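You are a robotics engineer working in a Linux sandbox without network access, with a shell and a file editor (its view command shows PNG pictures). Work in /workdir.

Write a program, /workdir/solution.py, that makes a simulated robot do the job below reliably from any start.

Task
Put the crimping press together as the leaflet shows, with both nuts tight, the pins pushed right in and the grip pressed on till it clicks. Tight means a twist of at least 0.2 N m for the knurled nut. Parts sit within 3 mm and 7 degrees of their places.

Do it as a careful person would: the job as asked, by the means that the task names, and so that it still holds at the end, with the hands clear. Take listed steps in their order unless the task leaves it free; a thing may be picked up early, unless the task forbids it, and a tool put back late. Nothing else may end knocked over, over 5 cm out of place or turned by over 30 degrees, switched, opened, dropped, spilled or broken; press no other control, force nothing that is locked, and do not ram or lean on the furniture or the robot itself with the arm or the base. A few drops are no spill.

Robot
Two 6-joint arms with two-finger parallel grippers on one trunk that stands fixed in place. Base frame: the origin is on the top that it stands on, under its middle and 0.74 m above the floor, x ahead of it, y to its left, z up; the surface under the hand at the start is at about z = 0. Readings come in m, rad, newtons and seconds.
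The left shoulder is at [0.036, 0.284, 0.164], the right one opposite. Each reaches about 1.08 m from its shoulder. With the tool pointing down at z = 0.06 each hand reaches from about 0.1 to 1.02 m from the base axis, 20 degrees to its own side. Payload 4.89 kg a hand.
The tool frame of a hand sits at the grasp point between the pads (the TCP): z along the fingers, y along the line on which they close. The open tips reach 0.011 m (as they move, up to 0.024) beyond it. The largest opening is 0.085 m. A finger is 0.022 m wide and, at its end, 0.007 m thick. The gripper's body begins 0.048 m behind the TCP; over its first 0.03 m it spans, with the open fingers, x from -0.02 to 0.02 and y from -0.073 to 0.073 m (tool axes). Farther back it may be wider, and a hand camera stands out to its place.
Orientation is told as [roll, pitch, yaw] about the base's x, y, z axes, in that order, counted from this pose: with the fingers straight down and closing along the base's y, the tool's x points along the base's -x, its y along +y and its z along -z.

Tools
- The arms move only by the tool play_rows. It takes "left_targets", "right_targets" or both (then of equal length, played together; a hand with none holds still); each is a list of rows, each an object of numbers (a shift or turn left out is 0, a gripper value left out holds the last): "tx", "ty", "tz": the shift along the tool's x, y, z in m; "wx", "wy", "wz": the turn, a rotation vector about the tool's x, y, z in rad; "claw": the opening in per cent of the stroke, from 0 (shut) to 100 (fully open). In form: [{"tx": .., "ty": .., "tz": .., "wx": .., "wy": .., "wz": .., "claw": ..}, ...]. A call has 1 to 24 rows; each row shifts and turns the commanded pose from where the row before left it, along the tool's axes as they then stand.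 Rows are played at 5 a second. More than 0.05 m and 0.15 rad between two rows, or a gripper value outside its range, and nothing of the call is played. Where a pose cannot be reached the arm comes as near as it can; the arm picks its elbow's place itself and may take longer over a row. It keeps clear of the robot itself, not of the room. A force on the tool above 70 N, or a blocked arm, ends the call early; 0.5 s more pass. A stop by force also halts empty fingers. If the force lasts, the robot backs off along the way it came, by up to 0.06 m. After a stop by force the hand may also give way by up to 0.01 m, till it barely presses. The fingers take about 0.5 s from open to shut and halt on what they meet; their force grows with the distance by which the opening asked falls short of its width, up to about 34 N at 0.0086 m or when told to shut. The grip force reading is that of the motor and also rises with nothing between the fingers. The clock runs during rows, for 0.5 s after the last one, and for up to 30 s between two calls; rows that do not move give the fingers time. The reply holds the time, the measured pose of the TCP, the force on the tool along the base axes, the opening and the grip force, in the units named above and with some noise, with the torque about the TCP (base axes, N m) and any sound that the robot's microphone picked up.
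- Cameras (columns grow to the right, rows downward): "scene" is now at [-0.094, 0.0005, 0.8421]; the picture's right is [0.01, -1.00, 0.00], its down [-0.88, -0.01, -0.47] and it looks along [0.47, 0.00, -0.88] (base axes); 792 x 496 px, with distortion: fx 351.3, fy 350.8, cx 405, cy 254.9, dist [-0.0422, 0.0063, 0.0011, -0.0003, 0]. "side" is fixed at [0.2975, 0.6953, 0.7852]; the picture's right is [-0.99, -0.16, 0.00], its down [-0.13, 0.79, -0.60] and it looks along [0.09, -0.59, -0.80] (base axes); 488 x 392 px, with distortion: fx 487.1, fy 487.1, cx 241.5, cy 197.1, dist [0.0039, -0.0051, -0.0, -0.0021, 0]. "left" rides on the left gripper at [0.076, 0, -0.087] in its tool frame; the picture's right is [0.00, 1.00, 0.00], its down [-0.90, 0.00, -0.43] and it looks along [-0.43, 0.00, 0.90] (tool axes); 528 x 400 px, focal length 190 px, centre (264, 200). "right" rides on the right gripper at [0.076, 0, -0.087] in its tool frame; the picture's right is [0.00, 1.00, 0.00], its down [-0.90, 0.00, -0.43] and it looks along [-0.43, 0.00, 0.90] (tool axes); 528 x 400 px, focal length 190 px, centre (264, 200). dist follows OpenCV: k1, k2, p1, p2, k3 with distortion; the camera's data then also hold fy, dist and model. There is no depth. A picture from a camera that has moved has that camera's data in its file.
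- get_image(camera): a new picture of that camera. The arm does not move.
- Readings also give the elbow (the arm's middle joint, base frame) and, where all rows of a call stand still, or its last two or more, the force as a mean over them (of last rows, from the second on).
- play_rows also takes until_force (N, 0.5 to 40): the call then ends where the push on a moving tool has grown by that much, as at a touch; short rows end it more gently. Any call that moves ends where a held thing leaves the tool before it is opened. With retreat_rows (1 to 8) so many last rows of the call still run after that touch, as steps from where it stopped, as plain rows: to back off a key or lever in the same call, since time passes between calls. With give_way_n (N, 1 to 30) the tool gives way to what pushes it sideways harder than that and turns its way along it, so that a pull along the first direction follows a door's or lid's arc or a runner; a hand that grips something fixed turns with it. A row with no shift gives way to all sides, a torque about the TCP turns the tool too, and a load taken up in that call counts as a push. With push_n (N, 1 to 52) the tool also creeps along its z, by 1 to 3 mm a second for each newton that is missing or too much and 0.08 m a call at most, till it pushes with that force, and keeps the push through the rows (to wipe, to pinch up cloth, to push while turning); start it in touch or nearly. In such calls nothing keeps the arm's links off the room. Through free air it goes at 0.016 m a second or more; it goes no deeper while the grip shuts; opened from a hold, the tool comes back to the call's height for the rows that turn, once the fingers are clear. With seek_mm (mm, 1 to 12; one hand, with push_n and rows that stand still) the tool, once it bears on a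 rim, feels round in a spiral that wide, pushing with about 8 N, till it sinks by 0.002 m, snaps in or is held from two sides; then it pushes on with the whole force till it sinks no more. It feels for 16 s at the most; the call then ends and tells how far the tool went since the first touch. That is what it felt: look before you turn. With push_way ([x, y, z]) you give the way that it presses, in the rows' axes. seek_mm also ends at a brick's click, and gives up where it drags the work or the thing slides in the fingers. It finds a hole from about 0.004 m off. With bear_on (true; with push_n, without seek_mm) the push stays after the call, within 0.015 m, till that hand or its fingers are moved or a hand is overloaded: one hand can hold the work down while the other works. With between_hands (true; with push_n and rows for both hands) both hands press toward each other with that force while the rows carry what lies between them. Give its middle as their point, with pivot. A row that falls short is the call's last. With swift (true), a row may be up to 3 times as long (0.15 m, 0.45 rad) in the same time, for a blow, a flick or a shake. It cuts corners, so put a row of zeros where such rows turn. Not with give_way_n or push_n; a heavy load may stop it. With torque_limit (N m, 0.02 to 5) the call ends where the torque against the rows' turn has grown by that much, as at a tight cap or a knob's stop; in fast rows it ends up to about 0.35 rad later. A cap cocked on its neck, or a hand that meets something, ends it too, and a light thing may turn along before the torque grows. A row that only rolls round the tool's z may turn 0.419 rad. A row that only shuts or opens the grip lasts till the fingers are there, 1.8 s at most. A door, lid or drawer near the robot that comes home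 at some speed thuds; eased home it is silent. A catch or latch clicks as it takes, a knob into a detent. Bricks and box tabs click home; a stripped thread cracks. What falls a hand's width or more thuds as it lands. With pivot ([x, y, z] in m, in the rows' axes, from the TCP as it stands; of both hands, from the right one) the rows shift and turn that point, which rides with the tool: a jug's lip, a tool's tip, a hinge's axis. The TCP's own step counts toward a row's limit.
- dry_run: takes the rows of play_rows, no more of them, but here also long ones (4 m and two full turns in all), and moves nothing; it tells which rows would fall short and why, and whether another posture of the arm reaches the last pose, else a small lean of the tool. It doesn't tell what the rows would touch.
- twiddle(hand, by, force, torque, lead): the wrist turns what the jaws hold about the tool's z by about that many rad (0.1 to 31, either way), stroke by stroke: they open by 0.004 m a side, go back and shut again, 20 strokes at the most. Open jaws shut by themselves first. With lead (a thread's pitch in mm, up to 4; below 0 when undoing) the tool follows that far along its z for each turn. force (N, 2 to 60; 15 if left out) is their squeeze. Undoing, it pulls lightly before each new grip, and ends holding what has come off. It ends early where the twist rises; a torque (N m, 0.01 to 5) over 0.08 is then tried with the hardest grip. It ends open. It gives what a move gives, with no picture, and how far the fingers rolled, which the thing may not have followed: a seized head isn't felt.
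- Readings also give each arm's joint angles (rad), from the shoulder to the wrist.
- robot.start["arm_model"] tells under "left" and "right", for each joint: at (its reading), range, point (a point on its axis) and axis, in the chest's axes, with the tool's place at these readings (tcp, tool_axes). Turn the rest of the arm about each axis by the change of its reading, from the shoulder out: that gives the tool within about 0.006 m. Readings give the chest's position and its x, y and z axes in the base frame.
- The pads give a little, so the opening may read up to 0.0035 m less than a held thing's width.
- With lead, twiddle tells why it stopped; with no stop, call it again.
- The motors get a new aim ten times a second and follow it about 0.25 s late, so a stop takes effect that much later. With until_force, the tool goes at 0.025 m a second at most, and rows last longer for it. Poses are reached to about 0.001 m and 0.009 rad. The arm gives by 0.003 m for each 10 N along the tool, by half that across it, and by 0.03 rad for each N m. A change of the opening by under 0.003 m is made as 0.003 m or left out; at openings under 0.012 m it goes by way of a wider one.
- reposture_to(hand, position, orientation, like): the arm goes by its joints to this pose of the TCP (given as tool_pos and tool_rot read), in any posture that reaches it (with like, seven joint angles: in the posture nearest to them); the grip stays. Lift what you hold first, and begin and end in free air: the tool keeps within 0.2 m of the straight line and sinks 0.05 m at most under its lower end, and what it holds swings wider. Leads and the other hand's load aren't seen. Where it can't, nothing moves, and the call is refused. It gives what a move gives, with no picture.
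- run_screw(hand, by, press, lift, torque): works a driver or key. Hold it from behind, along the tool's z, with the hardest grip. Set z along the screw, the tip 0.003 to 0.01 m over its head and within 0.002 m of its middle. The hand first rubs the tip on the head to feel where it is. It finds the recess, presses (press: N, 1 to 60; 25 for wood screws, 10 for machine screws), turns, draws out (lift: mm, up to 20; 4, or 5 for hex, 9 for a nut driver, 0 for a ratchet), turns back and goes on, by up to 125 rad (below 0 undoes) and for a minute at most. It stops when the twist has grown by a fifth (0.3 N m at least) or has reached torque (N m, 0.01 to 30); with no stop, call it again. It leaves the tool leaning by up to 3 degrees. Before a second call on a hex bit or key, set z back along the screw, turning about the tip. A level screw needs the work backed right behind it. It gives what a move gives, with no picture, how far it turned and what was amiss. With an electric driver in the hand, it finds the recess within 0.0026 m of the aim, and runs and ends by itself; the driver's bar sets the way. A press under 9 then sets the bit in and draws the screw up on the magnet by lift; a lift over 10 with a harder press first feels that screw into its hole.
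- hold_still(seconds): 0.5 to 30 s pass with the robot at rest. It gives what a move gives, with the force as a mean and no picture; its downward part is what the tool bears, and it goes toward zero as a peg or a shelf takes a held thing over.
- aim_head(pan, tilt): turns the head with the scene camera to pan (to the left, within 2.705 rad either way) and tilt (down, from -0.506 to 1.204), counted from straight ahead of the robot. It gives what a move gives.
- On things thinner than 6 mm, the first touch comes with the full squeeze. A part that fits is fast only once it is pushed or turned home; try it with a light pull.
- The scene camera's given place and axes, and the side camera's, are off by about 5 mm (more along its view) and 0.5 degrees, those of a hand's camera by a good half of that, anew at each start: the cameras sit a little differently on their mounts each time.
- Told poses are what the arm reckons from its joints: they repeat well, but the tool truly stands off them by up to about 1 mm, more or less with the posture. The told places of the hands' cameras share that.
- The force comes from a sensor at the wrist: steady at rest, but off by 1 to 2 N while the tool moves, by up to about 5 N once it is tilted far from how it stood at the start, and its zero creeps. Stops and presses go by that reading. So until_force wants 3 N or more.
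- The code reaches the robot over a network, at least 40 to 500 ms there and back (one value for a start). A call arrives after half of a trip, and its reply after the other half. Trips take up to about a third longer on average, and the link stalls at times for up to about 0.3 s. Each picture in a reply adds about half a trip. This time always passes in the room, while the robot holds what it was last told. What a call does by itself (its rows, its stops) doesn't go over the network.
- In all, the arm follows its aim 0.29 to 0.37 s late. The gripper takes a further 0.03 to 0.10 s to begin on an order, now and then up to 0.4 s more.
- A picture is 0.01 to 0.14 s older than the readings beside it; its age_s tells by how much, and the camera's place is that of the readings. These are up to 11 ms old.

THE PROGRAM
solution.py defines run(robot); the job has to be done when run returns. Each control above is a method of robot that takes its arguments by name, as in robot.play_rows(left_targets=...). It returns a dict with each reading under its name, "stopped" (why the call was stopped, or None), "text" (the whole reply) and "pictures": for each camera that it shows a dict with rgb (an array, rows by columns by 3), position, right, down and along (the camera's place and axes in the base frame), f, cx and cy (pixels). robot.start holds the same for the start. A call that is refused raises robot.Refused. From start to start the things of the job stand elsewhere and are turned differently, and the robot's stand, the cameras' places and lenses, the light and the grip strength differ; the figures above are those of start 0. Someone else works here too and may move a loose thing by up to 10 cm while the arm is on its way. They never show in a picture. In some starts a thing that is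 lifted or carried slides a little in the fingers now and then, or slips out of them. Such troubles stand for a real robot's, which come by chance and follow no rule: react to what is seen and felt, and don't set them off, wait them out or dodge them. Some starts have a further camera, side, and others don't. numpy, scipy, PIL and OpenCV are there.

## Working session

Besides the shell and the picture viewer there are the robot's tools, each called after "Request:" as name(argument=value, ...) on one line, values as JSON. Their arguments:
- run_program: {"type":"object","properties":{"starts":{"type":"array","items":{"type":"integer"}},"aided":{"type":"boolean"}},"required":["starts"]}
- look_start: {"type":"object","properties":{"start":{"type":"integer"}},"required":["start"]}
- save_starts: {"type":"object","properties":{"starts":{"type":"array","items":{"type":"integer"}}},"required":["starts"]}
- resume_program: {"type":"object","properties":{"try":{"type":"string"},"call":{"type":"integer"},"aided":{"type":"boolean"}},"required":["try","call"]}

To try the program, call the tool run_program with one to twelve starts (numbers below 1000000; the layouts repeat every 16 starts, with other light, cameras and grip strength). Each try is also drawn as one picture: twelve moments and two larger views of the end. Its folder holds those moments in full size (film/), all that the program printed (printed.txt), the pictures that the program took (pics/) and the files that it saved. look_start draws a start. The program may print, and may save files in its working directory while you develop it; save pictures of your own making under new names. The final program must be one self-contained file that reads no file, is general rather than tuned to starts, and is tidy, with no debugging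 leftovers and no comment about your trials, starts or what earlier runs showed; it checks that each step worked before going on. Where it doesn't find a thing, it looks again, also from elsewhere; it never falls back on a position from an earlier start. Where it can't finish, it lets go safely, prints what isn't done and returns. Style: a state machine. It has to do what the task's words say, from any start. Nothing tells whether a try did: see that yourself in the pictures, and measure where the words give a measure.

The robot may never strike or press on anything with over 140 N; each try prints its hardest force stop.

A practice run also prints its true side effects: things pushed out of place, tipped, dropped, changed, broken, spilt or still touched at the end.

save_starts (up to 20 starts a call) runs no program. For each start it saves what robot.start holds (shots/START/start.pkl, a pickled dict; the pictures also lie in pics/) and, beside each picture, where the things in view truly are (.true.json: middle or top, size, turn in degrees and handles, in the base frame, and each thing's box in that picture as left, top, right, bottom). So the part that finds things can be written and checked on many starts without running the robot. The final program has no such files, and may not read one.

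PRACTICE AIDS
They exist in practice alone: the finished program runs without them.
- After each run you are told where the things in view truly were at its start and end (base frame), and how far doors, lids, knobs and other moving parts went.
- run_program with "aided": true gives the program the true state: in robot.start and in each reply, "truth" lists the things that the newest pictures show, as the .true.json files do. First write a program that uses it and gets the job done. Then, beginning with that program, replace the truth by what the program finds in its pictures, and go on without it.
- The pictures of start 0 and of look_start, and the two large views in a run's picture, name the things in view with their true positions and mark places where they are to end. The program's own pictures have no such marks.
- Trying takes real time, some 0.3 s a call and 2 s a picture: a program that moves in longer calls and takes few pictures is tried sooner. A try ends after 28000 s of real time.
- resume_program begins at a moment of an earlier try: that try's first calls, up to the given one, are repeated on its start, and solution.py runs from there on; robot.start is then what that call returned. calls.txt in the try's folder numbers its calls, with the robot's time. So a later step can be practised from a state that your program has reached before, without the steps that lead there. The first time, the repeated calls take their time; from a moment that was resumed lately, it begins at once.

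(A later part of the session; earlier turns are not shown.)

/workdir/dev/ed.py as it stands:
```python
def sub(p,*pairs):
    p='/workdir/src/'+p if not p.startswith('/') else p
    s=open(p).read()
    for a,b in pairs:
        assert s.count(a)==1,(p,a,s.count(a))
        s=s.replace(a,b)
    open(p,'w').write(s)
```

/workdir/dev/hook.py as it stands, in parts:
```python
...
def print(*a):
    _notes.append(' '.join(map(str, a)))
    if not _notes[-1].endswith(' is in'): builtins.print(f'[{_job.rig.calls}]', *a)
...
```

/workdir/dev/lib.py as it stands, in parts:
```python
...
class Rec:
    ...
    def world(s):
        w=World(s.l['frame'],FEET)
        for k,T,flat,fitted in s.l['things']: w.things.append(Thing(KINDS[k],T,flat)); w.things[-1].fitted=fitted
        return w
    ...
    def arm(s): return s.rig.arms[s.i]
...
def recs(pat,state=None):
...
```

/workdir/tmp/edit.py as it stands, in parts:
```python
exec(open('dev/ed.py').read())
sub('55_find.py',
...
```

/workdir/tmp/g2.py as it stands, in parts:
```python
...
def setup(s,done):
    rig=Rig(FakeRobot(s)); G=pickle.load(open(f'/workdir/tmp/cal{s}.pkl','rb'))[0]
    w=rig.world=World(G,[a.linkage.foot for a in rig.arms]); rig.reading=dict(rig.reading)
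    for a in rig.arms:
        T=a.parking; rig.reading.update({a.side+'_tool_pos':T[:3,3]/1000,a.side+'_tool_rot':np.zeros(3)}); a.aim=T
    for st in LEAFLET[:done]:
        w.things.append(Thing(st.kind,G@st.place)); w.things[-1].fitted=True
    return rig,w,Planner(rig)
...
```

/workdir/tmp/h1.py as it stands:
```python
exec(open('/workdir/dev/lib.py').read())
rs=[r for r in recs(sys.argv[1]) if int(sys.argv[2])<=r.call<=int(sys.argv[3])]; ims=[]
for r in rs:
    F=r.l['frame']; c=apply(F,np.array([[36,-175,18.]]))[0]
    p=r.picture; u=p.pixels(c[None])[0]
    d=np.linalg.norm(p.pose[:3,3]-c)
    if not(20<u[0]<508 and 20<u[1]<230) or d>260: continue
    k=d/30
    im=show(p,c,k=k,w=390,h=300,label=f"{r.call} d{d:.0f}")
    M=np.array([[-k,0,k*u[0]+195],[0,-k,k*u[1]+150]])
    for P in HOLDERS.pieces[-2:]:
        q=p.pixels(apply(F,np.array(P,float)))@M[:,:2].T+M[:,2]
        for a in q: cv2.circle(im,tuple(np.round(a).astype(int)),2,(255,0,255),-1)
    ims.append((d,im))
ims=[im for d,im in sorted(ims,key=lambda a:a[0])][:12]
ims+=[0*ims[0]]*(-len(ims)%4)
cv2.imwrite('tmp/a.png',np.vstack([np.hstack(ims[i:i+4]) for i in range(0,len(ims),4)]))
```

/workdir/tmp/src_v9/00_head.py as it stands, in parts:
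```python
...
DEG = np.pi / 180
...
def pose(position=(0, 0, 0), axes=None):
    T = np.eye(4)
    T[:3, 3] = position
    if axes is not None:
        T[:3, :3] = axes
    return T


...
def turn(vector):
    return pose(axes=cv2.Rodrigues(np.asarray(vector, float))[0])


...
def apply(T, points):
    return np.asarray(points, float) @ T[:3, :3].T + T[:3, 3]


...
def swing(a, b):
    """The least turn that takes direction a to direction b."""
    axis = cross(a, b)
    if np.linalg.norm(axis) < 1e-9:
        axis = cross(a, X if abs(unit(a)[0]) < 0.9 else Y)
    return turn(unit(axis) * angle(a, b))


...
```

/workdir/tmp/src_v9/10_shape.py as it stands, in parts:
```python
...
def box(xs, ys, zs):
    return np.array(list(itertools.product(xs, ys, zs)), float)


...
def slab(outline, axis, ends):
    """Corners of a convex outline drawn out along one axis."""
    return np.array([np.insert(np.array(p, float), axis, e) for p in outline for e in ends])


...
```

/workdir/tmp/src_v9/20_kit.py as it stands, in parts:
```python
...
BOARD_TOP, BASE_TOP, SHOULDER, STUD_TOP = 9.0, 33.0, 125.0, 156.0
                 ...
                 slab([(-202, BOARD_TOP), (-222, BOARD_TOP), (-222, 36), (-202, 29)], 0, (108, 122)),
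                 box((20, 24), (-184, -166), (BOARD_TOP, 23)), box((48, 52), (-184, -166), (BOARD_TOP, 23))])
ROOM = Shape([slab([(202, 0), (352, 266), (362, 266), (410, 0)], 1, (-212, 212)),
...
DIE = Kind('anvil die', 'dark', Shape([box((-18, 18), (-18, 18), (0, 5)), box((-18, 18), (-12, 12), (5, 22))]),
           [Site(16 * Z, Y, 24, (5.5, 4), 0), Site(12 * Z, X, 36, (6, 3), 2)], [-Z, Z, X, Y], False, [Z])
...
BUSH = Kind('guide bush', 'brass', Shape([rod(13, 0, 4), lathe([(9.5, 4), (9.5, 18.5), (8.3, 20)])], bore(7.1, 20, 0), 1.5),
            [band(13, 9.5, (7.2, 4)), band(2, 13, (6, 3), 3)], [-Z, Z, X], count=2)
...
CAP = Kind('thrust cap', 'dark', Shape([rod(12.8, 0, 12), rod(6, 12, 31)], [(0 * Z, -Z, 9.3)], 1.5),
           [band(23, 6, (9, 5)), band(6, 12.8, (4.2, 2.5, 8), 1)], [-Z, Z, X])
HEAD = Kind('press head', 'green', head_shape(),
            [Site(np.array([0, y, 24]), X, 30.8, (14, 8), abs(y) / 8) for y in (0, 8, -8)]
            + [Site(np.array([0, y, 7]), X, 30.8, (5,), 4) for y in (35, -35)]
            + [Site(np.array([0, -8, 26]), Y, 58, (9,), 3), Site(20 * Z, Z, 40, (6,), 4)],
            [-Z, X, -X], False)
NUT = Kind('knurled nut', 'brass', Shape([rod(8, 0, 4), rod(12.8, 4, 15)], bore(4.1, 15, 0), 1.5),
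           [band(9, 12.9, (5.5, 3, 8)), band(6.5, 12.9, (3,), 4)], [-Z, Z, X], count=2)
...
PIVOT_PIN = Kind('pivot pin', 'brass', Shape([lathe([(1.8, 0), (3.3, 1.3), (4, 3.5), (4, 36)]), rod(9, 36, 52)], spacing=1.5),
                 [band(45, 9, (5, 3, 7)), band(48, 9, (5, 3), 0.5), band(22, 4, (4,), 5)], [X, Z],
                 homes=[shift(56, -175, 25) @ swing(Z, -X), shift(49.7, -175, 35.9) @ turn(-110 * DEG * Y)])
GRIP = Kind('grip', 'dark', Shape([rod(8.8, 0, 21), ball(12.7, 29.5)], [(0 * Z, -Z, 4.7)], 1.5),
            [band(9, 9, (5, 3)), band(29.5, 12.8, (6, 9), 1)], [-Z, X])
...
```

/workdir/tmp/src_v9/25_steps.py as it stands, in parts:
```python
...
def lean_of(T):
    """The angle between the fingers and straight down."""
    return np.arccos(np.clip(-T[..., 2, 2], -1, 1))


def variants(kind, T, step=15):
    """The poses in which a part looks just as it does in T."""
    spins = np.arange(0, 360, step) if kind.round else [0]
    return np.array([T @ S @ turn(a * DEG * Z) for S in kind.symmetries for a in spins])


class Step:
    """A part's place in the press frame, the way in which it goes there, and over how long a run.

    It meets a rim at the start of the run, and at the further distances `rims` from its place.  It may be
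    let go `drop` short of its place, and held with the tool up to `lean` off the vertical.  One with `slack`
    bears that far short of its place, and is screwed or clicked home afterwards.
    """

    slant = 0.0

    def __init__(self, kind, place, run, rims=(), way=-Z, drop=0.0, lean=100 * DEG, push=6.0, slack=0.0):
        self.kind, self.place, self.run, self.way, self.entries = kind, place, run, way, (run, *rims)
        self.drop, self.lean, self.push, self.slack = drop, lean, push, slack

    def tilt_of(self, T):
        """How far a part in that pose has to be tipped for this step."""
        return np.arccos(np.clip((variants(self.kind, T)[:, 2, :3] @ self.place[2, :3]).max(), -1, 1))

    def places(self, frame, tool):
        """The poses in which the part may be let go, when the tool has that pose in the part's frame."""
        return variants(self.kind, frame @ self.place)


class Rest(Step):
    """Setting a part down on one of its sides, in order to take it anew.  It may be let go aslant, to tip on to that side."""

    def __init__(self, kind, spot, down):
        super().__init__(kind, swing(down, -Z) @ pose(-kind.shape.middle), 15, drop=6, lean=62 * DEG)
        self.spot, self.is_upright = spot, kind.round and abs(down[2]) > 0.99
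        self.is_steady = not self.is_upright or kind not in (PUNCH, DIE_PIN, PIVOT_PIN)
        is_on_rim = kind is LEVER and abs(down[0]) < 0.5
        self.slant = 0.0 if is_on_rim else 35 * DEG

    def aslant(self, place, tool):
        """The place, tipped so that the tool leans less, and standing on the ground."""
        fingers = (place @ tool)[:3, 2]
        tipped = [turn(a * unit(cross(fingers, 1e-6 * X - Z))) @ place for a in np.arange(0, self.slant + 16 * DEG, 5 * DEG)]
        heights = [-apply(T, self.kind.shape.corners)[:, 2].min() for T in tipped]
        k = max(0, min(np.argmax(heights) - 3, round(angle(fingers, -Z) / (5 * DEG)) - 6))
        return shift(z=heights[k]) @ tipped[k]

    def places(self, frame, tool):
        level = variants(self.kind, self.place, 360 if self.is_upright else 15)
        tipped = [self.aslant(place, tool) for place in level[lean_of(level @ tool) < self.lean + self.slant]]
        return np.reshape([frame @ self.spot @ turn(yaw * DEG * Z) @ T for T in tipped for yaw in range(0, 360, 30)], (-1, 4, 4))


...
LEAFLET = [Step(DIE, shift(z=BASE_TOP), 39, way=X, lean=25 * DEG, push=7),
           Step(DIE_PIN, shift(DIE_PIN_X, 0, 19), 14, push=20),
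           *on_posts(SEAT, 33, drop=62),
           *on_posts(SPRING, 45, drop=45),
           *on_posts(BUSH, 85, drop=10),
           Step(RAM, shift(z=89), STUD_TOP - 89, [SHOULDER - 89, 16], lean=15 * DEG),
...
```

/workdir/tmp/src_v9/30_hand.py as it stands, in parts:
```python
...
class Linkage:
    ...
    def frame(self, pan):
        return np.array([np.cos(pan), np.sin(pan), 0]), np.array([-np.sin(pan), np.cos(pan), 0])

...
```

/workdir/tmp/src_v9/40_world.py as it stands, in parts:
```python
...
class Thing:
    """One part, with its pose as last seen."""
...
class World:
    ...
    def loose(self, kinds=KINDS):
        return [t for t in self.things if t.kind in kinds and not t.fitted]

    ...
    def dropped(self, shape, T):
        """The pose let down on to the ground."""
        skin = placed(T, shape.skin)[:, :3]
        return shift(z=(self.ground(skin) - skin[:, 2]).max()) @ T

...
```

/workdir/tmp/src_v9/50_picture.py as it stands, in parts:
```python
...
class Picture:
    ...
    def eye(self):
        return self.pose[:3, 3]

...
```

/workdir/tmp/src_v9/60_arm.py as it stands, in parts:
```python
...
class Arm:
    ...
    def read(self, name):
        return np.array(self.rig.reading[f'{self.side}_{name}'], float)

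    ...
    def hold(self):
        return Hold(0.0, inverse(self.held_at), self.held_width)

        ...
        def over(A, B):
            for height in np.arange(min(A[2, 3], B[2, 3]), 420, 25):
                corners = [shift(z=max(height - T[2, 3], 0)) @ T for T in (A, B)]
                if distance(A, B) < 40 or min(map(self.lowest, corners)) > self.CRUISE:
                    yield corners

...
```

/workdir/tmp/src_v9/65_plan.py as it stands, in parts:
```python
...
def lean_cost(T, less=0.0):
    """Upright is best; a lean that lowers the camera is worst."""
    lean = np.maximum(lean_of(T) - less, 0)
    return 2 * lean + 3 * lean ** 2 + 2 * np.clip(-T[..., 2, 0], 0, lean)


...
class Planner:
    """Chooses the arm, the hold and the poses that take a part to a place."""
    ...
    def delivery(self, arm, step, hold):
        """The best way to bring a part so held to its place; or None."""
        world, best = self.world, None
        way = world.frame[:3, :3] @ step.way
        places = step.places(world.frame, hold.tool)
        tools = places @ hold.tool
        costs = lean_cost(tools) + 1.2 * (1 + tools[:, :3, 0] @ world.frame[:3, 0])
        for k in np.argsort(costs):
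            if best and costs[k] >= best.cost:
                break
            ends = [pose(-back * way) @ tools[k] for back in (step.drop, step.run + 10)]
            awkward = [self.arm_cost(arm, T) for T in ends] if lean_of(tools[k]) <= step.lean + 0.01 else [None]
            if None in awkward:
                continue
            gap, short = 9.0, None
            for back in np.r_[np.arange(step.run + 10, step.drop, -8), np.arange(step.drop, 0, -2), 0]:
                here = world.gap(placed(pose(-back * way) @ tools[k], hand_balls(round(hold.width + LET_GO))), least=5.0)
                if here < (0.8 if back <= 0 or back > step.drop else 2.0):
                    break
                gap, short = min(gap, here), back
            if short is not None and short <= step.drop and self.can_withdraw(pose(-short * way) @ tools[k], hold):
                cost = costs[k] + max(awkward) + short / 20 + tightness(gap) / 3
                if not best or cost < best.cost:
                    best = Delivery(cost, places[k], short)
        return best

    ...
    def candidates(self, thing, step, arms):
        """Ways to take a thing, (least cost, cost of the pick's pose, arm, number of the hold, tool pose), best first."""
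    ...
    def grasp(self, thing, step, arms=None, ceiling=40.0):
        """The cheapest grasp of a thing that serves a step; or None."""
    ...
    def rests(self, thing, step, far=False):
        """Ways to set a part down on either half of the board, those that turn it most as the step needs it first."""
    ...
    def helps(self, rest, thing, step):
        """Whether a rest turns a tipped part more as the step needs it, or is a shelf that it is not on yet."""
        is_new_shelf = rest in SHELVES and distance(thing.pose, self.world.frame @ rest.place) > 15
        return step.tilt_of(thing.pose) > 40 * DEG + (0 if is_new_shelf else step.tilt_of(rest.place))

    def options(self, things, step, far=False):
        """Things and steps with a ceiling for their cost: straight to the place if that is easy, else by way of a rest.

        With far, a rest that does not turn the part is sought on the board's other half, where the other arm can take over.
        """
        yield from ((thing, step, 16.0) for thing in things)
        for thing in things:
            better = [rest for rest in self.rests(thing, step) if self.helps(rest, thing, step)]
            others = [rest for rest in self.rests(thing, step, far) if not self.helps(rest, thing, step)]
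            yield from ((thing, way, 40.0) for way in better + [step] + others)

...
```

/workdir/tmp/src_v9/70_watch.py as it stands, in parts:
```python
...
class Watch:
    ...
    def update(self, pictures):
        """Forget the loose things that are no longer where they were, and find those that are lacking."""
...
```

```bash
cd /workdir && cat runs/031_start322/printed.txt | head -50; head -70 runs/031_start322/notes.txt | cut -c1-200
```

```text
[40] DROP anvil die 15 18 [282. -64. 153.]
[43] TRUE [([165, -63, 11], 180)]
[44] ALIGN: the anvil die slipped from the fingers
[193] SEARCH: the right hand did not get through: it is off its way
[225] APPROACH: the left arm fell short
[255] not done: anvil die, die pin, spring seat, spring seat, return spring, return spring, guide bush, guide bush, ram plate, crimping punch, thrust cap, press head, knurled nut, knurled nut, cam lever, pivot pin, grip
[255] clock 833.3 real 1177 cpu 239
  [30 56s] survey [319.86 -64.84  -0.15] lacks []
  [30 56s] == anvil die  left cost 2.5 hold 0.0 lean 0->0 short 0.0 [423. 214.  20.]
  [34 94s] refit 1 216 0.63 [ 0.02 -0.06 -0.34] 0.0 True
  [37 100s] grip 23.9 24 <[-0.5   0.22 -0.5 ] [1 3 3]> [-0.1  0.2  0.7] 41.6
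DROP anvil die 15 18 [282. -64. 153.]
  [41 110s] TRUE [([165, -63, 11], 180)]
TRUE [([165, -63, 11], 180)]
ALIGN: the anvil die slipped from the fingers
  [54 143s] search [281.49 -64.1  129.07] lacks []
  [54 143s] == anvil die REST right cost 9.5 hold 2.0 lean 10->51 short 0 [165. -63.  11.]
  [59 178s] refit 2 109 0.18 [ 0.27 -0.21  0.25] 2.2 False
  [62 184s] grip 36.5 36 <[ 0.15 -0.16 -0.16] [ 2  1 -4]> [-0.1  0.2  0. ] 41.8
  [66 196s] advance -25 left 1.56 <[0.22 0.28 0.26] [ 0 -3 -3]> [ 2.1 -0.7  2.5] [ 0.02 -0.1  -0.12]
  [75 217s] search [259.25 265.12  30.13] lacks []
  [75 217s] == anvil die REST left cost 6.9 hold 2.0 lean 21->21 short 0 [250. 265.  24.]
  [79 245s] refit 2 304 0.58 [ 0.12  0.09 -0.23] 0.6 True
  [82 252s] grip 35.9 36 <[ 0.54 -0.8   0.41] [0 3 1]> [ 0.4 -0.8  0.6] 41.4
  [86 266s] advance -25 left -0.04 <[2.71 0.09 1.03] [-1  3  3]> [ 0.2 -0.1  0.4] [0.07 0.04 0.01]
  [95 287s] search [ 260.4  -394.88   27.44] lacks []
  [95 287s] == anvil die REST right cost 7.6 hold 2.0 lean 31->31 short 0 [ 247. -395.   24.]
  [99 312s] refit 2 325 0.54 [ 0.23 -0.14 -1.07] 0.2 True
  [102 318s] grip 35.9 36 <[ 0.07  0.11 -0.13] [-4  1  0]> [1.6 0.  1.6] 41.8
  [107 335s] advance -25 left -0.08 <[-0.81  0.48 -0.48] [-1  2 -1]> [ 1.6 -0.7  1.7] [ 0.06  0.03 -0.05]
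  [116 356s] search [260.05 265.12  27.51] lacks []
  [116 356s] == anvil die REST left cost 6.9 hold 2.0 lean 21->21 short 0 [250. 266.  24.]
  [120 382s] refit 2 312 0.59 [-0.02 -0.41 -0.04] 1.2 True
  [123 388s] grip 35.9 36 <[-0.14  0.44  0.23] [ 4 -4 -1]> [ 0.3 -0.3  0.4] 41.6
  [127 402s] advance -25 left 0.11 <[0.56 0.08 0.21] [-1 -2  4]> [0.2 0.4 0.2] [-0.03  0.04  0.03]
  [136 424s] search [ 260.4  -394.88   27.44] lacks []
  [136 424s] == anvil die REST right cost 7.6 hold 2.0 lean 31->31 short 0 [ 250. -395.   24.]
  [140 448s] refit 2 324 0.54 [-0.05 -0.16 -0.73] 0.6 True
  [143 454s] grip 35.9 36 <[-0.68  0.35  0.25] [ 2  4 -1]> [ 1.4 -0.3  1.5] 41.2
  [148 471s] advance -25 left 0.03 <[ 0.7  -0.02  0.42] [-1  6 -4]> [ 1.3 -0.1  1.3] [-0.02  0.01 -0.03]
  [157 492s] search [260.05 265.12  27.51] lacks []
  [157 492s] == anvil die REST left cost 6.9 hold 2.0 lean 21->21 short 0 [249. 265.  24.]
  [161 521s] refit 2 311 0.57 [-0.12 -0.11 -0.3 ] 2.2 True
  [164 528s] grip 35.9 36 <[-0.27  0.3  -0.5 ] [5 2 2]> [0.1 0.2 0.8] 41.3
  [168 542s] advance -25 left -0.12 <[-1.43  0.28 -0.54] [ 2  0 -4]> [ 0.4 -0.6  0. ] [0.06 0.02 0.02]
  [177 564s] search [ 260.4  -394.88   27.44] lacks []
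  [177 564s] == anvil die REST right cost 7.6 hold 2.0 lean 30->31 short 0 [ 252. -395.   24.]
  [181 590s] refit 2 297 0.49 [ 0.17 -0.74 -0.14] 1.9 True
  [184 596s] grip 35.9 36 <[0.47 0.12 0.09] [-4  7 -3]> [ 1.5 -0.5  1.2] 41.3
  [189 612s] advance -25 left 1.2 <[-0.68  0.08 -0.41] [-4  6 -5]> [ 0.7 -0.5  1.4] [ 0.04 -0.02 -0.03]
SEARCH: the right hand did not get through: it is off its way
  [200 636s] search [249.67 265.12  23.84] lacks []
  [200 636s] == anvil die REST left cost 6.9 hold 2.0 lean 21->21 short 0 [249. 265.  24.]
  [204 661s] refit 2 315 0.59 [ 0.23  0.04 -0.32] 0.6 True
  [207 668s] grip 35.9 36 <[0.12 0.4  0.06] [ 3  4 -6]> [ 0.  -0.6  0.5] 41.3
  [211 682s] advance -25 left 2.57 <[-0.65  0.28 -0.25] [2 3 1]> [0.6 0.  0.6] [0.05 0.05 0.02]
  [220 703s] search [ 260.4  -394.88   27.44] lacks []
  [220 703s] == anvil die REST left cost 10.2 hold 2.0 lean 11->11 short 0 [ 251. -394.   24.]
APPROACH: the left arm fell short
  [233 755s] gone cam lever [ 435.7  -296.35   45.36] 0.13 [ 452.7  -323.22   45.37]
  [233 755s] search [ 250.93 -394.39   24.38] lacks []
  [233 755s] == anvil die REST right cost 11.7 hold 2.0 lean 51->41 short 0 [ 251. -394.   24.]
  [237 781s] refit 2 349 0.57 [-0.11 -0.54 -1.3 ] 0.8 True
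  [240 788s] grip 35.9 36 <[-0.32  0.2  -0.02] [-2  3 -3]> [ 1.6 -0.4  1.8] 41.5
  [245 805s] advance -25 left -0.33 <[-1.37  0.38 -1.18] [-5 -4  4]> [ 1.6 -0.9  1.6] [ 0.09 -0.06 -0.1 ]
  [254 826s] search [259.25 265.12  30.13] lacks []
not done: anvil die, die pin, spring seat, spring seat, return spring, return spring, guide bush, guide bush, ram plate, crimping punch, thrust cap, press head, knurled nut, knurled nut, cam lever, pi
```

```bash
cd /workdir && cat tmp/g2.py; cat > tmp/h2.py <<'E'
exec(open('/workdir/dev/lib.py').read())
r=[r for r in recs('031_start322') if r.call>=int(sys.argv[1]) and r.state=='APPROACH'][0]
rig=r.rig; P=Planner(rig); w=rig.world
t=w.loose([DIE])[0]; print(r.call, t.centre, t.pose[:3,:3], LEAFLET[0].tilt_of(t.pose)/DEG)
print([ (d.round(2),a) for d,a in DIE.downs])
for thing,step,ceil in P.options([t],LEAFLET[0],True):
    t0=time.time()
    g=P.grasp(thing,step,ceiling=ceil)
    print(type(step).__name__, getattr(step,'spot',np.eye(4))[:3,3], round(LEAFLET[0].tilt_of(step.place)/DEG), g and (round(g.cost,1),g.arm.side,round(lean_of(g.pick)/DEG),round(lean_of(g.delivery.place@g.hold.tool)/DEG)), len(list(P.candidates(thing,step,rig.arms))), round(time.time()-t0,1))
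E
python3 tmp/h2.py 76; python3 tmp/h2.py 96
```

```text
exec(open('/workdir/dev/lib.py').read())
# dropped-pose planner test
def setup(s,done):
    rig=Rig(FakeRobot(s)); G=pickle.load(open(f'/workdir/tmp/cal{s}.pkl','rb'))[0]
    w=rig.world=World(G,[a.linkage.foot for a in rig.arms]); rig.reading=dict(rig.reading)
    for a in rig.arms:
        T=a.parking; rig.reading.update({a.side+'_tool_pos':T[:3,3]/1000,a.side+'_tool_rot':np.zeros(3)}); a.aim=T
    for st in LEAFLET[:done]:
        w.things.append(Thing(st.kind,G@st.place)); w.things[-1].fitted=True
    return rig,w,Planner(rig)
def chain(P,w,th,step,depth=0):
    for _,st,ceiling in P.options([th],step,True):
        g=P.grasp(th,st,ceiling=ceiling)
        if g:
            txt=f'{g.arm.side[0]}{g.cost:.0f}h{g.hold.cost:.0f}({lean_of(g.pick)/DEG:.0f}>{lean_of(g.delivery.place@g.hold.tool)/DEG:.0f})'
            if st is step: return [txt]
            if depth==3: return ['LOOP']
            T=g.delivery.place; V=variants(th.kind,st.place)[:,2,:3]; up=V[(V@T[2,:3]).argmax()]
            th.pose=T if st in SHELVES else w.dropped(th.shape,pose(apply(T,th.shape.middle))@swing(T[:3,:3]@up,Z)@pose(-apply(T,th.shape.middle))@T)
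            return ['R'+txt]+chain(P,w,th,step,depth+1)
    return ['NONE']
if __name__=='__main__':
  rng=np.random.default_rng(1); N=int(sys.argv[1])
  for i in map(int,sys.argv[2:]):
    step=LEAFLET[i]; kind=step.kind
    for down,period in kind.downs:
        if down@step.place[2,:3]<-0.9: continue
        res=[]; t0=time.time()
        for n in range(N):
            rig,w,P=setup([2,5,10,4][n%4],i)
            while True:
                spot=np.array([rng.uniform(-130,190),rng.uniform(-350,350),0])
                T=w.dropped(kind.shape,w.frame@pose(spot)@turn(rng.uniform(0,6.28)*Z)@swing(down,-Z)@pose(-kind.shape.middle))
                sk=placed(T,kind.shape.skin); g=w.ground(sk[:,:3])
                if g.min()==g.max() and w.gap(sk,[BOARD,TABLE])>(-0.1 if g[0]>30 else 2): break
            th=Thing(kind,T); w.things.append(th)
            c=chain(P,w,th,step); res.append('+'.join(c)+(str(spot[:2].round().astype(int).tolist()) if c[-1] in('LOOP','NONE') else ''))
        print(kind.name,down.round(1),f'{(time.time()-t0)/N:.1f}s',' '.join(res),flush=True)Traceback (most recent call last):
  File "/workdir/tmp/h2.py", line 2, in <module>
    r=[r for r in recs('031_start322') if r.call>=int(sys.argv[1]) and r.state=='APPROACH'][0]
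      ~~~~~~~~~~~~~~~~~~~~~~~~~~~~~~~~~~~~~~~~~~~~~~~~~~~~~~~~~~~~~~~~~~~~~~~~~~~~~~~~~~~~~^^^
IndexError: list index out of range
Traceback (most recent call last):
  File "/workdir/tmp/h2.py", line 2, in <module>
    r=[r for r in recs('031_start322') if r.call>=int(sys.argv[1]) and r.state=='APPROACH'][0]
      ~~~~~~~~~~~~~~~~~~~~~~~~~~~~~~~~~~~~~~~~~~~~~~~~~~~~~~~~~~~~~~~~~~~~~~~~~~~~~~~~~~~~~^^^
IndexError: list index out of range
```

```bash
cd /workdir && sed -i "s/r.state=='APPROACH'/r.state.upper().endswith('APPROACH')/" tmp/h2.py && python3 - <<'E'
exec(open('/workdir/dev/lib.py').read())
print([(r.call,r.state) for r in recs('031_start322')][14:40])
E
python3 tmp/h2.py 76; python3 tmp/h2.py 96
```

```text
[(34, 'approach'), (49, 'search'), (51, 'search'), (54, 'search'), (56, 'approach'), (59, 'approach'), (71, 'search'), (73, 'search'), (75, 'search'), (77, 'approach'), (79, 'approach'), (91, 'search'), (93, 'search'), (95, 'search'), (97, 'approach'), (99, 'approach'), (112, 'search'), (114, 'search'), (116, 'search'), (118, 'approach'), (120, 'approach'), (132, 'search'), (134, 'search'), (136, 'search'), (138, 'approach'), (140, 'approach')]
77 [250.48 265.15  23.98] [[ 0.03  0.33 -0.94]
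 [ 1.   -0.01  0.02]
 [-0.   -0.94 -0.33]] 109.35754915472444
[(array([-0., -0., -1.]), 3.141592653589793), (array([-0., -0.,  1.]), 3.141592653589793), (array([ 1., -0., -0.]), 6.283185307179586), (array([-0.  ,  0.94,  0.33]), 6.283185307179586)]
Step [0. 0. 0.] 0 None 0 0.2
Rest [-70. 330.   9.] 0 None 464 0.2
Rest [ -70. -330.    9.] 0 None 464 0.1
Step [0. 0. 0.] 0 None 0 0.1
Rest [ -70. -330.    9.] 90 None 1280 5.3
Rest [-70. 330.   9.] 90 None 1280 5.3
Rest [ -70. -330.    9.] 109 (np.float64(6.9), 'left', 21, 21) 1280 1.4
Rest [-70. 330.   9.] 109 (np.float64(4.8), 'left', 11, 11) 1280 0.2
Rest [ -70. -330.    9.] 180 (np.float64(8.7), 'left', 11, 30) 936 2.7
Rest [-70. 330.   9.] 180 (np.float64(8.7), 'left', 11, 30) 936 3.6
97 [ 247.35 -395.06   24.35] [[ 0.01  0.33 -0.94]
 [ 1.   -0.    0.01]
 [-0.   -0.94 -0.33]] 109.3866119247039
[(array([-0., -0., -1.]), 3.141592653589793), (array([-0., -0.,  1.]), 3.141592653589793), (array([ 1., -0., -0.]), 6.283185307179586), (array([-0.  ,  0.94,  0.33]), 6.283185307179586)]
Step [0. 0. 0.] 0 None 0 0.3
Rest [ -70. -330.    9.] 0 None 472 0.2
Rest [-70. 330.   9.] 0 None 472 0.2
Step [0. 0. 0.] 0 None 0 0.1
Rest [-70. 330.   9.] 90 None 1296 4.6
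Rest [ -70. -330.    9.] 90 None 1296 3.9
Rest [-70. 330.   9.] 109 (np.float64(7.6), 'right', 31, 31) 1296 0.9
Rest [ -70. -330.    9.] 109 (np.float64(7.7), 'right', 31, 31) 1296 0.7
Rest [-70. 330.   9.] 180 (np.float64(10.6), 'right', 31, 30) 944 3.4
Rest [ -70. -330.    9.] 180 (np.float64(10.9), 'right', 21, 30) 944 3.6
```

```bash
cd /workdir && cat > tmp/h3.py <<'E'
exec(open('/workdir/tmp/g2.py').read().split("if __name__")[0])
for i,down in [(0,DIE.downs[3][0]),(0,DIE.downs[2][0]),(6,BUSH.downs[2][0]),(10,CAP.downs[2][0]),(11,HEAD.downs[1][0]),(12,NUT.downs[2][0])]:
  step=LEAFLET[i]; kind=step.kind
  for spot in [(-70,330),(-70,130),(90,330),(90,110)]:
    res=[]
    for yaw in range(0,360,45):
        rig,w,P=setup(4,i)
        T0=swing(down,-Z); a=np.arctan2(T0[1,2],T0[0,2])
        T=w.dropped(kind.shape,w.frame@pose(np.r_[spot,0])@turn((yaw*DEG-a)*Z)@T0@pose(-kind.shape.middle))
        th=Thing(kind,T); w.things.append(th); g=None
        for _,st,ceiling in P.options([th],step,True):
            if st is step or P.helps(st,th,step):
                g=P.grasp(th,st,ceiling=ceiling)
                if g: break
        res.append(f'{yaw}:'+(f"{'' if st is step else 'R'}{g.cost:.0f}" if g else '--'))
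    print(kind.name,down.round(1),spot,' '.join(res),flush=True)
E
time OMP_NUM_THREADS=1 python3 tmp/h3.py
```

```text
anvil die [-0.   0.9  0.3] (-70, 330) 0:R11 45:R17 90:-- 135:-- 180:-- 225:-- 270:R12 315:R11
anvil die [-0.   0.9  0.3] (-70, 130) 0:R16 45:R13 90:R12 135:R12 180:R14 225:R19 270:R15 315:--
anvil die [-0.   0.9  0.3] (90, 330) 0:R12 45:R12 90:R12 135:R16 180:R14 225:R11 270:R12 315:R12
anvil die [-0.   0.9  0.3] (90, 110) 0:R14 45:R12 90:R12 135:R12 180:-- 225:-- 270:R13 315:R12
anvil die [ 1. -0. -0.] (-70, 330) 0:R9 45:R16 90:-- 135:-- 180:-- 225:R13 270:R9 315:R8
anvil die [ 1. -0. -0.] (-70, 130) 0:R12 45:R9 90:R8 135:R8 180:R8 225:R10 270:R9 315:R11
anvil die [ 1. -0. -0.] (90, 330) 0:R9 45:R9 90:R8 135:R8 180:R8 225:R8 270:R9 315:R9
anvil die [ 1. -0. -0.] (90, 110) 0:R9 45:R9 90:R9 135:R9 180:R9 225:R9 270:R9 315:R9
guide bush [1.  0.1 0.2] (-70, 330) 0:R13 45:R15 90:-- 135:-- 180:-- 225:R14 270:R13 315:R13
guide bush [1.  0.1 0.2] (-70, 130) 0:R14 45:R14 90:R12 135:R12 180:R13 225:R13 270:R13 315:R15
guide bush [1.  0.1 0.2] (90, 330) 0:R13 45:R13 90:R13 135:R12 180:R12 225:R12 270:R13 315:R13
guide bush [1.  0.1 0.2] (90, 110) 0:R13 45:R13 90:R13 135:R13 180:R13 225:R13 270:R14 315:R13
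thrust cap [ 0.9 -0.1  0.3] (-70, 330) 0:R13 45:R18 90:-- 135:-- 180:-- 225:R14 270:R13 315:R13
thrust cap [ 0.9 -0.1  0.3] (-70, 130) 0:R15 45:R13 90:R15 135:R14 180:R14 225:R15 270:R17 315:R22
thrust cap [ 0.9 -0.1  0.3] (90, 330) 0:R14 45:R14 90:R12 135:R17 180:R20 225:R12 270:R13 315:R15
thrust cap [ 0.9 -0.1  0.3] (90, 110) 0:R14 45:R14 90:R13 135:R13 180:R17 225:R21 270:R14 315:R14
press head [1. 0. 0.] (-70, 330) 0:R12 45:R12 90:R13 135:R19 180:R12 225:R13 270:R13 315:R13
press head [1. 0. 0.] (-70, 130) 0:R12 45:R12 90:R13 135:R13 180:R12 225:R12 270:R13 315:R16
press head [1. 0. 0.] (90, 330) 0:R12 45:R11 90:R11 135:R12 180:R12 225:R12 270:R12 315:R13
press head [1. 0. 0.] (90, 110) 0:R13 45:R12 90:R13 135:R13 180:R12 225:R12 270:R12 315:R12
knurled nut [ 1.  -0.1  0. ] (-70, 330) 0:14 45:R10 90:R11 135:20 180:R13 225:16 270:15 315:14
knurled nut [ 1.  -0.1  0. ] (-70, 130) 0:R9 45:15 90:15 135:14 180:15 225:R9 270:R8 315:R11
knurled nut [ 1.  -0.1  0. ] (90, 330) 0:15 45:15 90:14 135:14 180:15 225:15 270:15 315:15
knurled nut [ 1.  -0.1  0. ] (90, 110) 0:R9 45:16 90:15 135:15 180:15 225:R9 270:16 315:15
real	4m58.369s
user	4m57.745s
sys	0m0.540s
```

```bash
cd /workdir && cat tmp/t8n.py; diff tmp/t8n.py tmp/t8o.py; python3 - <<'E'
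exec(open('dev/ed.py').read())
sub('20_kit.py',("""                 box((20, 24), (-184, -166), (BOARD_TOP, 23)), box((48, 52), (-184, -166), (BOARD_TOP, 23))])""",
"""                 *(slab([(-175, BOARD_TOP), (-175, 19.3), (y, 28.3), (y, BOARD_TOP)], 0, (x - 2, x + 2))
                   for x in (22, 50) for y in (-184, -166))])"""))
sub('25_steps.py',("""    slant = 0.0

""","""    slant = facing = 0.0

"""),
('''    """Setting a part down on one of its sides, in order to take it anew.  It may be let go aslant, to tip on to that side."""
''','''    """Setting a part down on one of its sides, in order to take it anew.

    It may be let go aslant, to tip on to that side.  One that lies had best face away from the robot with its top,
    since the hand that sets it upright comes from there; `facing` is the weight of that.
    """
'''),
("""        self.slant = 0.0 if is_on_rim else 35 * DEG
""","""        self.slant = 0.0 if is_on_rim else 35 * DEG
        self.facing = 3.0 * (abs(down[2]) < 0.5)
"""))
sub('65_plan.py',("""        costs = lean_cost(tools) + 1.2 * (1 + tools[:, :3, 0] @ world.frame[:3, 0])
""","""        ahead = world.frame[:3, 0]
        costs = lean_cost(tools) + 1.2 * (1 + tools[:, :3, 0] @ ahead) + step.facing * (1 - places[:, :3, 2] @ ahead)
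"""))
E
sed -i 's/HOLDERS.pieces\[-2:\]/HOLDERS.pieces[-4:]/' tmp/h1.py; python3 tmp/h1.py 031_start31[34] 380 900; grep -n "HOLDERS" src/*.py
```

```text
exec(open('dev/lib.py').read())
for s in map(int,sys.argv[1:]):
    G=pickle.load(open(f'tmp/cal{s}.pkl','rb'))[0]; rig=Rig(FakeRobot(s)); w=rig.world=World(G,FEET); w.things=found(s); P=Planner(rig)
    print('start',s); T0=time.time()
    for st in LEAFLET:
        t=time.time(); loose=w.loose([st.kind])
        if not loose: print('  ',st.kind.name,'not found'); continue
        loose=sorted(loose,key=lambda t: distance(t.pose, G@st.place))
        for th,way,ceil in P.options(loose,st):
            g=P.grasp(th,way,ceiling=ceil)
            if g: break
        tag='REST'*isinstance(way,Rest)
        if not g: print('  ',st.kind.name,'NONE',th.centre,round(time.time()-t,1))
        else:
            end=g.delivery.place@g.hold.tool
            print(f"   {st.kind.name:15s} {tag} {g.arm.side[0]} cost {g.cost:.1f} hold {g.hold.cost:.1f} w{g.hold.width:.0f}+{g.opening-g.hold.width:.0f} pick lean {lean_of(g.pick)/DEG:.0f} yaw {heading(-g.pick[:3,0])/DEG:.0f} | end lean {lean_of(end)/DEG:.0f} yaw {heading(-end[:3,0])/DEG:.0f} short {g.delivery.short} dc {g.delivery.cost:.1f} at {th.centre.round()}",flush=True)
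        th.pose=G@st.place; th.fitted=True
1c1
< exec(open('dev/lib.py').read())
---
> exec(open('dev/lib.py').read().replace('/workdir/src/','/workdir/tmp/src_v8/'))
src/20_kit.py:25:HOLDERS = Shape([box((129, 157), (160, 250), (BOARD_TOP, 55)),
src/40_world.py:45:        fixtures = [(shape, self.frame) for shape in (BASE, BOARD, HOLDERS, ROOM, TABLE) if shape not in skip]
src/40_world.py:60:        return [(HOLDERS, self.frame)] + [(t.shape, t.pose) for t in self.things if t.fitted and t.kind in (RAM, HEAD)]
src/55_find.py:143:        ledges = [HOLDERS, *(t for t in self.world.things if t.kind in (RAM, HEAD))] * (level > 0)
src/55_find.py:199:        plans = self.plans('grey', [self.world.ground(PLAN) + height for height in (12, 24, 36, 52)], [HOLDERS])
src/55_find.py:206:            views = self.views_of(centre + 12 * Z * (level > 0), [HOLDERS])[0], self.world.bodies([TABLE, BOARD])
src/55_find.py:235:        views = (self.views_of(apply(homes[0], kind.shape.middle) + 10 * Z, [HOLDERS, *skip])[0],
```

View /workdir/tmp/a.png

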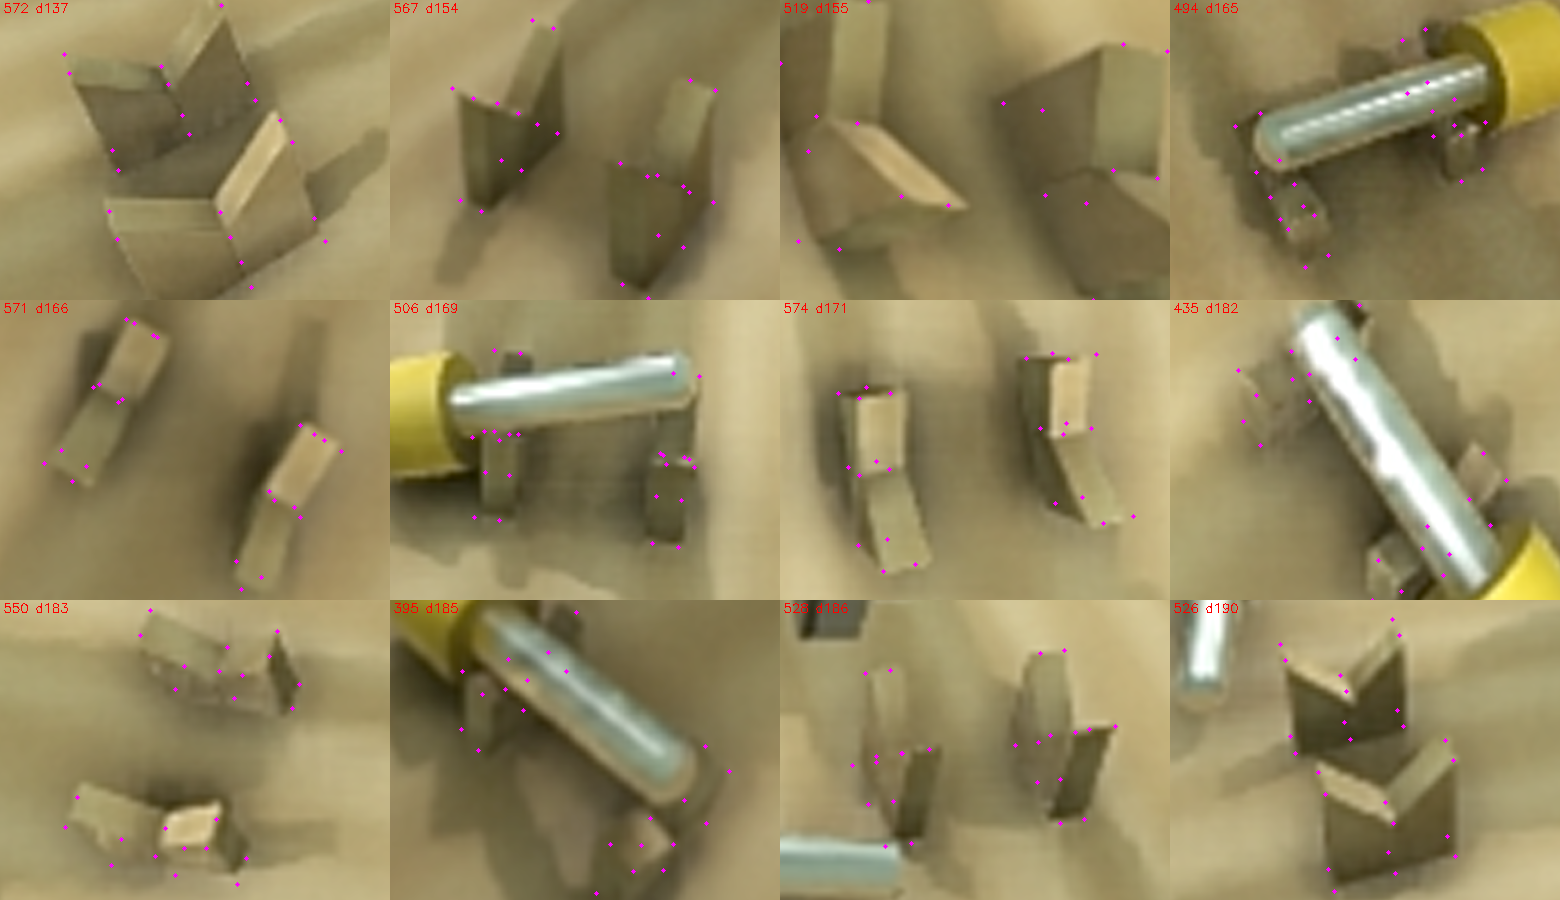

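```bash
cd /workdir && export OMP_NUM_THREADS=1 && sed -i 's/src_v8/src_v9/' tmp/t8o.py && (python3 tmp/t8n.py $(seq 0 15) > tmp/n.txt 2>&1 & python3 tmp/t8o.py $(seq 0 15) > tmp/o.txt 2>&1; wait); diff tmp/o.txt tmp/n.txt; grep -c REST tmp/n.txt; grep -c NONE tmp/n.txt; wc -l tmp/n.txt; python3 tmp/h2.py 76 | tail -6
```

```text
151c151
<    return spring    r cost 14.3 hold 0.6 w21+11 pick lean 12 yaw 1 | end lean 80 yaw -60 short 0.0 dc 9.7 at [ 179. -169.   10.]
---
>    return spring    r cost 14.4 hold 0.6 w21+11 pick lean 12 yaw 1 | end lean 80 yaw -90 short 0.0 dc 9.8 at [ 179. -169.   10.]
2
0
288 tmp/n.txt
Rest [ -70. -330.    9.] 90 None 1280 4.7
Rest [-70. 330.   9.] 90 None 1280 4.5
Rest [ -70. -330.    9.] 109 (np.float64(12.4), 'left', 21, 21) 1280 2.5
Rest [-70. 330.   9.] 109 (np.float64(9.3), 'left', 11, 11) 1280 2.0
Rest [ -70. -330.    9.] 180 (np.float64(8.7), 'left', 11, 30) 936 2.4
Rest [-70. 330.   9.] 180 (np.float64(8.7), 'left', 11, 30) 936 3.5
```

```bash
cd /workdir && export OMP_NUM_THREADS=1 && cat > tmp/h4.py <<'E'
exec(open('/workdir/tmp/g2.py').read().split("if __name__")[0])
r=[r for r in recs('031_start322') if r.call>=int(sys.argv[1]) and r.state=='approach'][0]
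rig=r.rig; P=Planner(rig); w=rig.world
for a in rig.arms:
    T=a.parking; rig.reading.update({a.side+'_tool_pos':T[:3,3]/1000,a.side+'_tool_rot':np.zeros(3)}); a.aim=T
th=w.loose([DIE])[0]; step=LEAFLET[0]
for n in range(5):
    for _,st,ceil in P.options([th],step,True):
        g=P.grasp(th,st,ceiling=ceil)
        if g: break
    T=g.delivery.place
    print(type(st).__name__,T[:3,3].round(),round(step.tilt_of(st.place)/DEG),g.arm.side,round(g.cost,1),round(g.delivery.cost,1),'top',T[:3,2])
    if st is step: break
    V=variants(th.kind,st.place)[:,2,:3]; up=V[(V@T[2,:3]).argmax()]
    th.pose=w.dropped(th.shape,pose(apply(T,th.shape.middle))@swing(T[:3,:3]@up,Z)@pose(-apply(T,th.shape.middle))@T)
E
python3 tmp/h4.py 55 & python3 tmp/h4.py 96 > tmp/o.txt; wait; cat tmp/o.txt
```

```text
Rest [250. 256.  30.] 109 right 14.6 10.1 top [-0.    0.87 -0.49]
Rest [ 259. -390.   27.] 109 left 12.7 7.6 top [-0.82 -0.47 -0.33]
Rest [255. 256.  28.] 109 right 11.4 6.7 top [-0.47  0.82 -0.33]
Rest [ 259. -390.   27.] 109 left 12.5 7.6 top [-0.82 -0.47 -0.33]
Rest [255. 256.  28.] 109 right 11.4 6.7 top [-0.47  0.82 -0.33]
Rest [255. 256.  28.] 109 right 12.6 6.7 top [-0.47  0.82 -0.33]
Rest [ 259. -390.   27.] 109 left 12.5 7.6 top [-0.82 -0.47 -0.33]
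Rest [255. 256.  28.] 109 right 11.4 6.7 top [-0.47  0.82 -0.33]
Rest [ 259. -390.   27.] 109 left 12.5 7.6 top [-0.82 -0.47 -0.33]
Rest [255. 256.  28.] 109 right 11.4 6.7 top [-0.47  0.82 -0.33]
```

```bash
cd /workdir && export OMP_NUM_THREADS=1 && python3 - <<'E'
exec(open('dev/ed.py').read())
sub('25_steps.py',("self.facing = 3.0 * (abs(down[2]) < 0.5)","self.facing = 3.0 * (abs(down[2]) < 0.5 and kind not in (PIVOT_PIN, GRIP))"))
sub('65_plan.py',('''    def options(self, things, step, far=False):
''','''    def faces_badly(self, thing, step):
        """Whether a part is tipped over with its top toward the robot or to the side."""
        tops = variants(thing.kind, thing.pose)[:, :3, :3] @ step.place[2, :3]
        return (tops @ self.world.frame[:3, 0] - 0.5 * np.linalg.norm(tops[:, :2], axis=1)).max() < -0.15

    def options(self, things, step, far=False):
'''),
('''        With far, a rest that does not turn the part is sought on the board's other half, where the other arm can take over.
''','''        With far, a rest that does not tip the part is sought on the board's other half, where the other arm can take over,
        unless the part may only need turning round.
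'''),
("""            others = [rest for rest in self.rests(thing, step, far) if not self.helps(rest, thing, step)]
""","""            rests = self.rests(thing, step, far and not self.faces_badly(thing, step))
            others = [rest for rest in rests if not self.helps(rest, thing, step)]
"""))
E
python3 tmp/h4.py 55 & python3 tmp/h4.py 96 > tmp/o.txt; wait; cat tmp/o.txt
```

```text
Rest [250. 256.  30.] 109 right 14.6 10.1 top [-0.    0.87 -0.49]
Rest [250. 255.  28.] 109 left 10.4 5.3 top [-0.    0.94 -0.33]
Rest [250. 255.  28.] 109 left 10.4 5.3 top [-0.    0.94 -0.33]
Rest [250. 255.  28.] 109 left 10.4 5.3 top [-0.    0.94 -0.33]
Rest [250. 255.  28.] 109 left 10.4 5.3 top [-0.    0.94 -0.33]
Rest [ 260. -395.   27.] 109 right 13.5 8.0 top [-0.94 -0.   -0.33]
Rest [ 260. -395.   27.] 109 right 13.5 7.9 top [-0.94 -0.   -0.33]
Rest [ 260. -395.   27.] 109 right 13.5 7.9 top [-0.94 -0.   -0.33]
Rest [ 260. -395.   27.] 109 right 13.5 7.9 top [-0.94 -0.   -0.33]
Rest [ 260. -395.   27.] 109 right 13.5 7.9 top [-0.94 -0.   -0.33]
```

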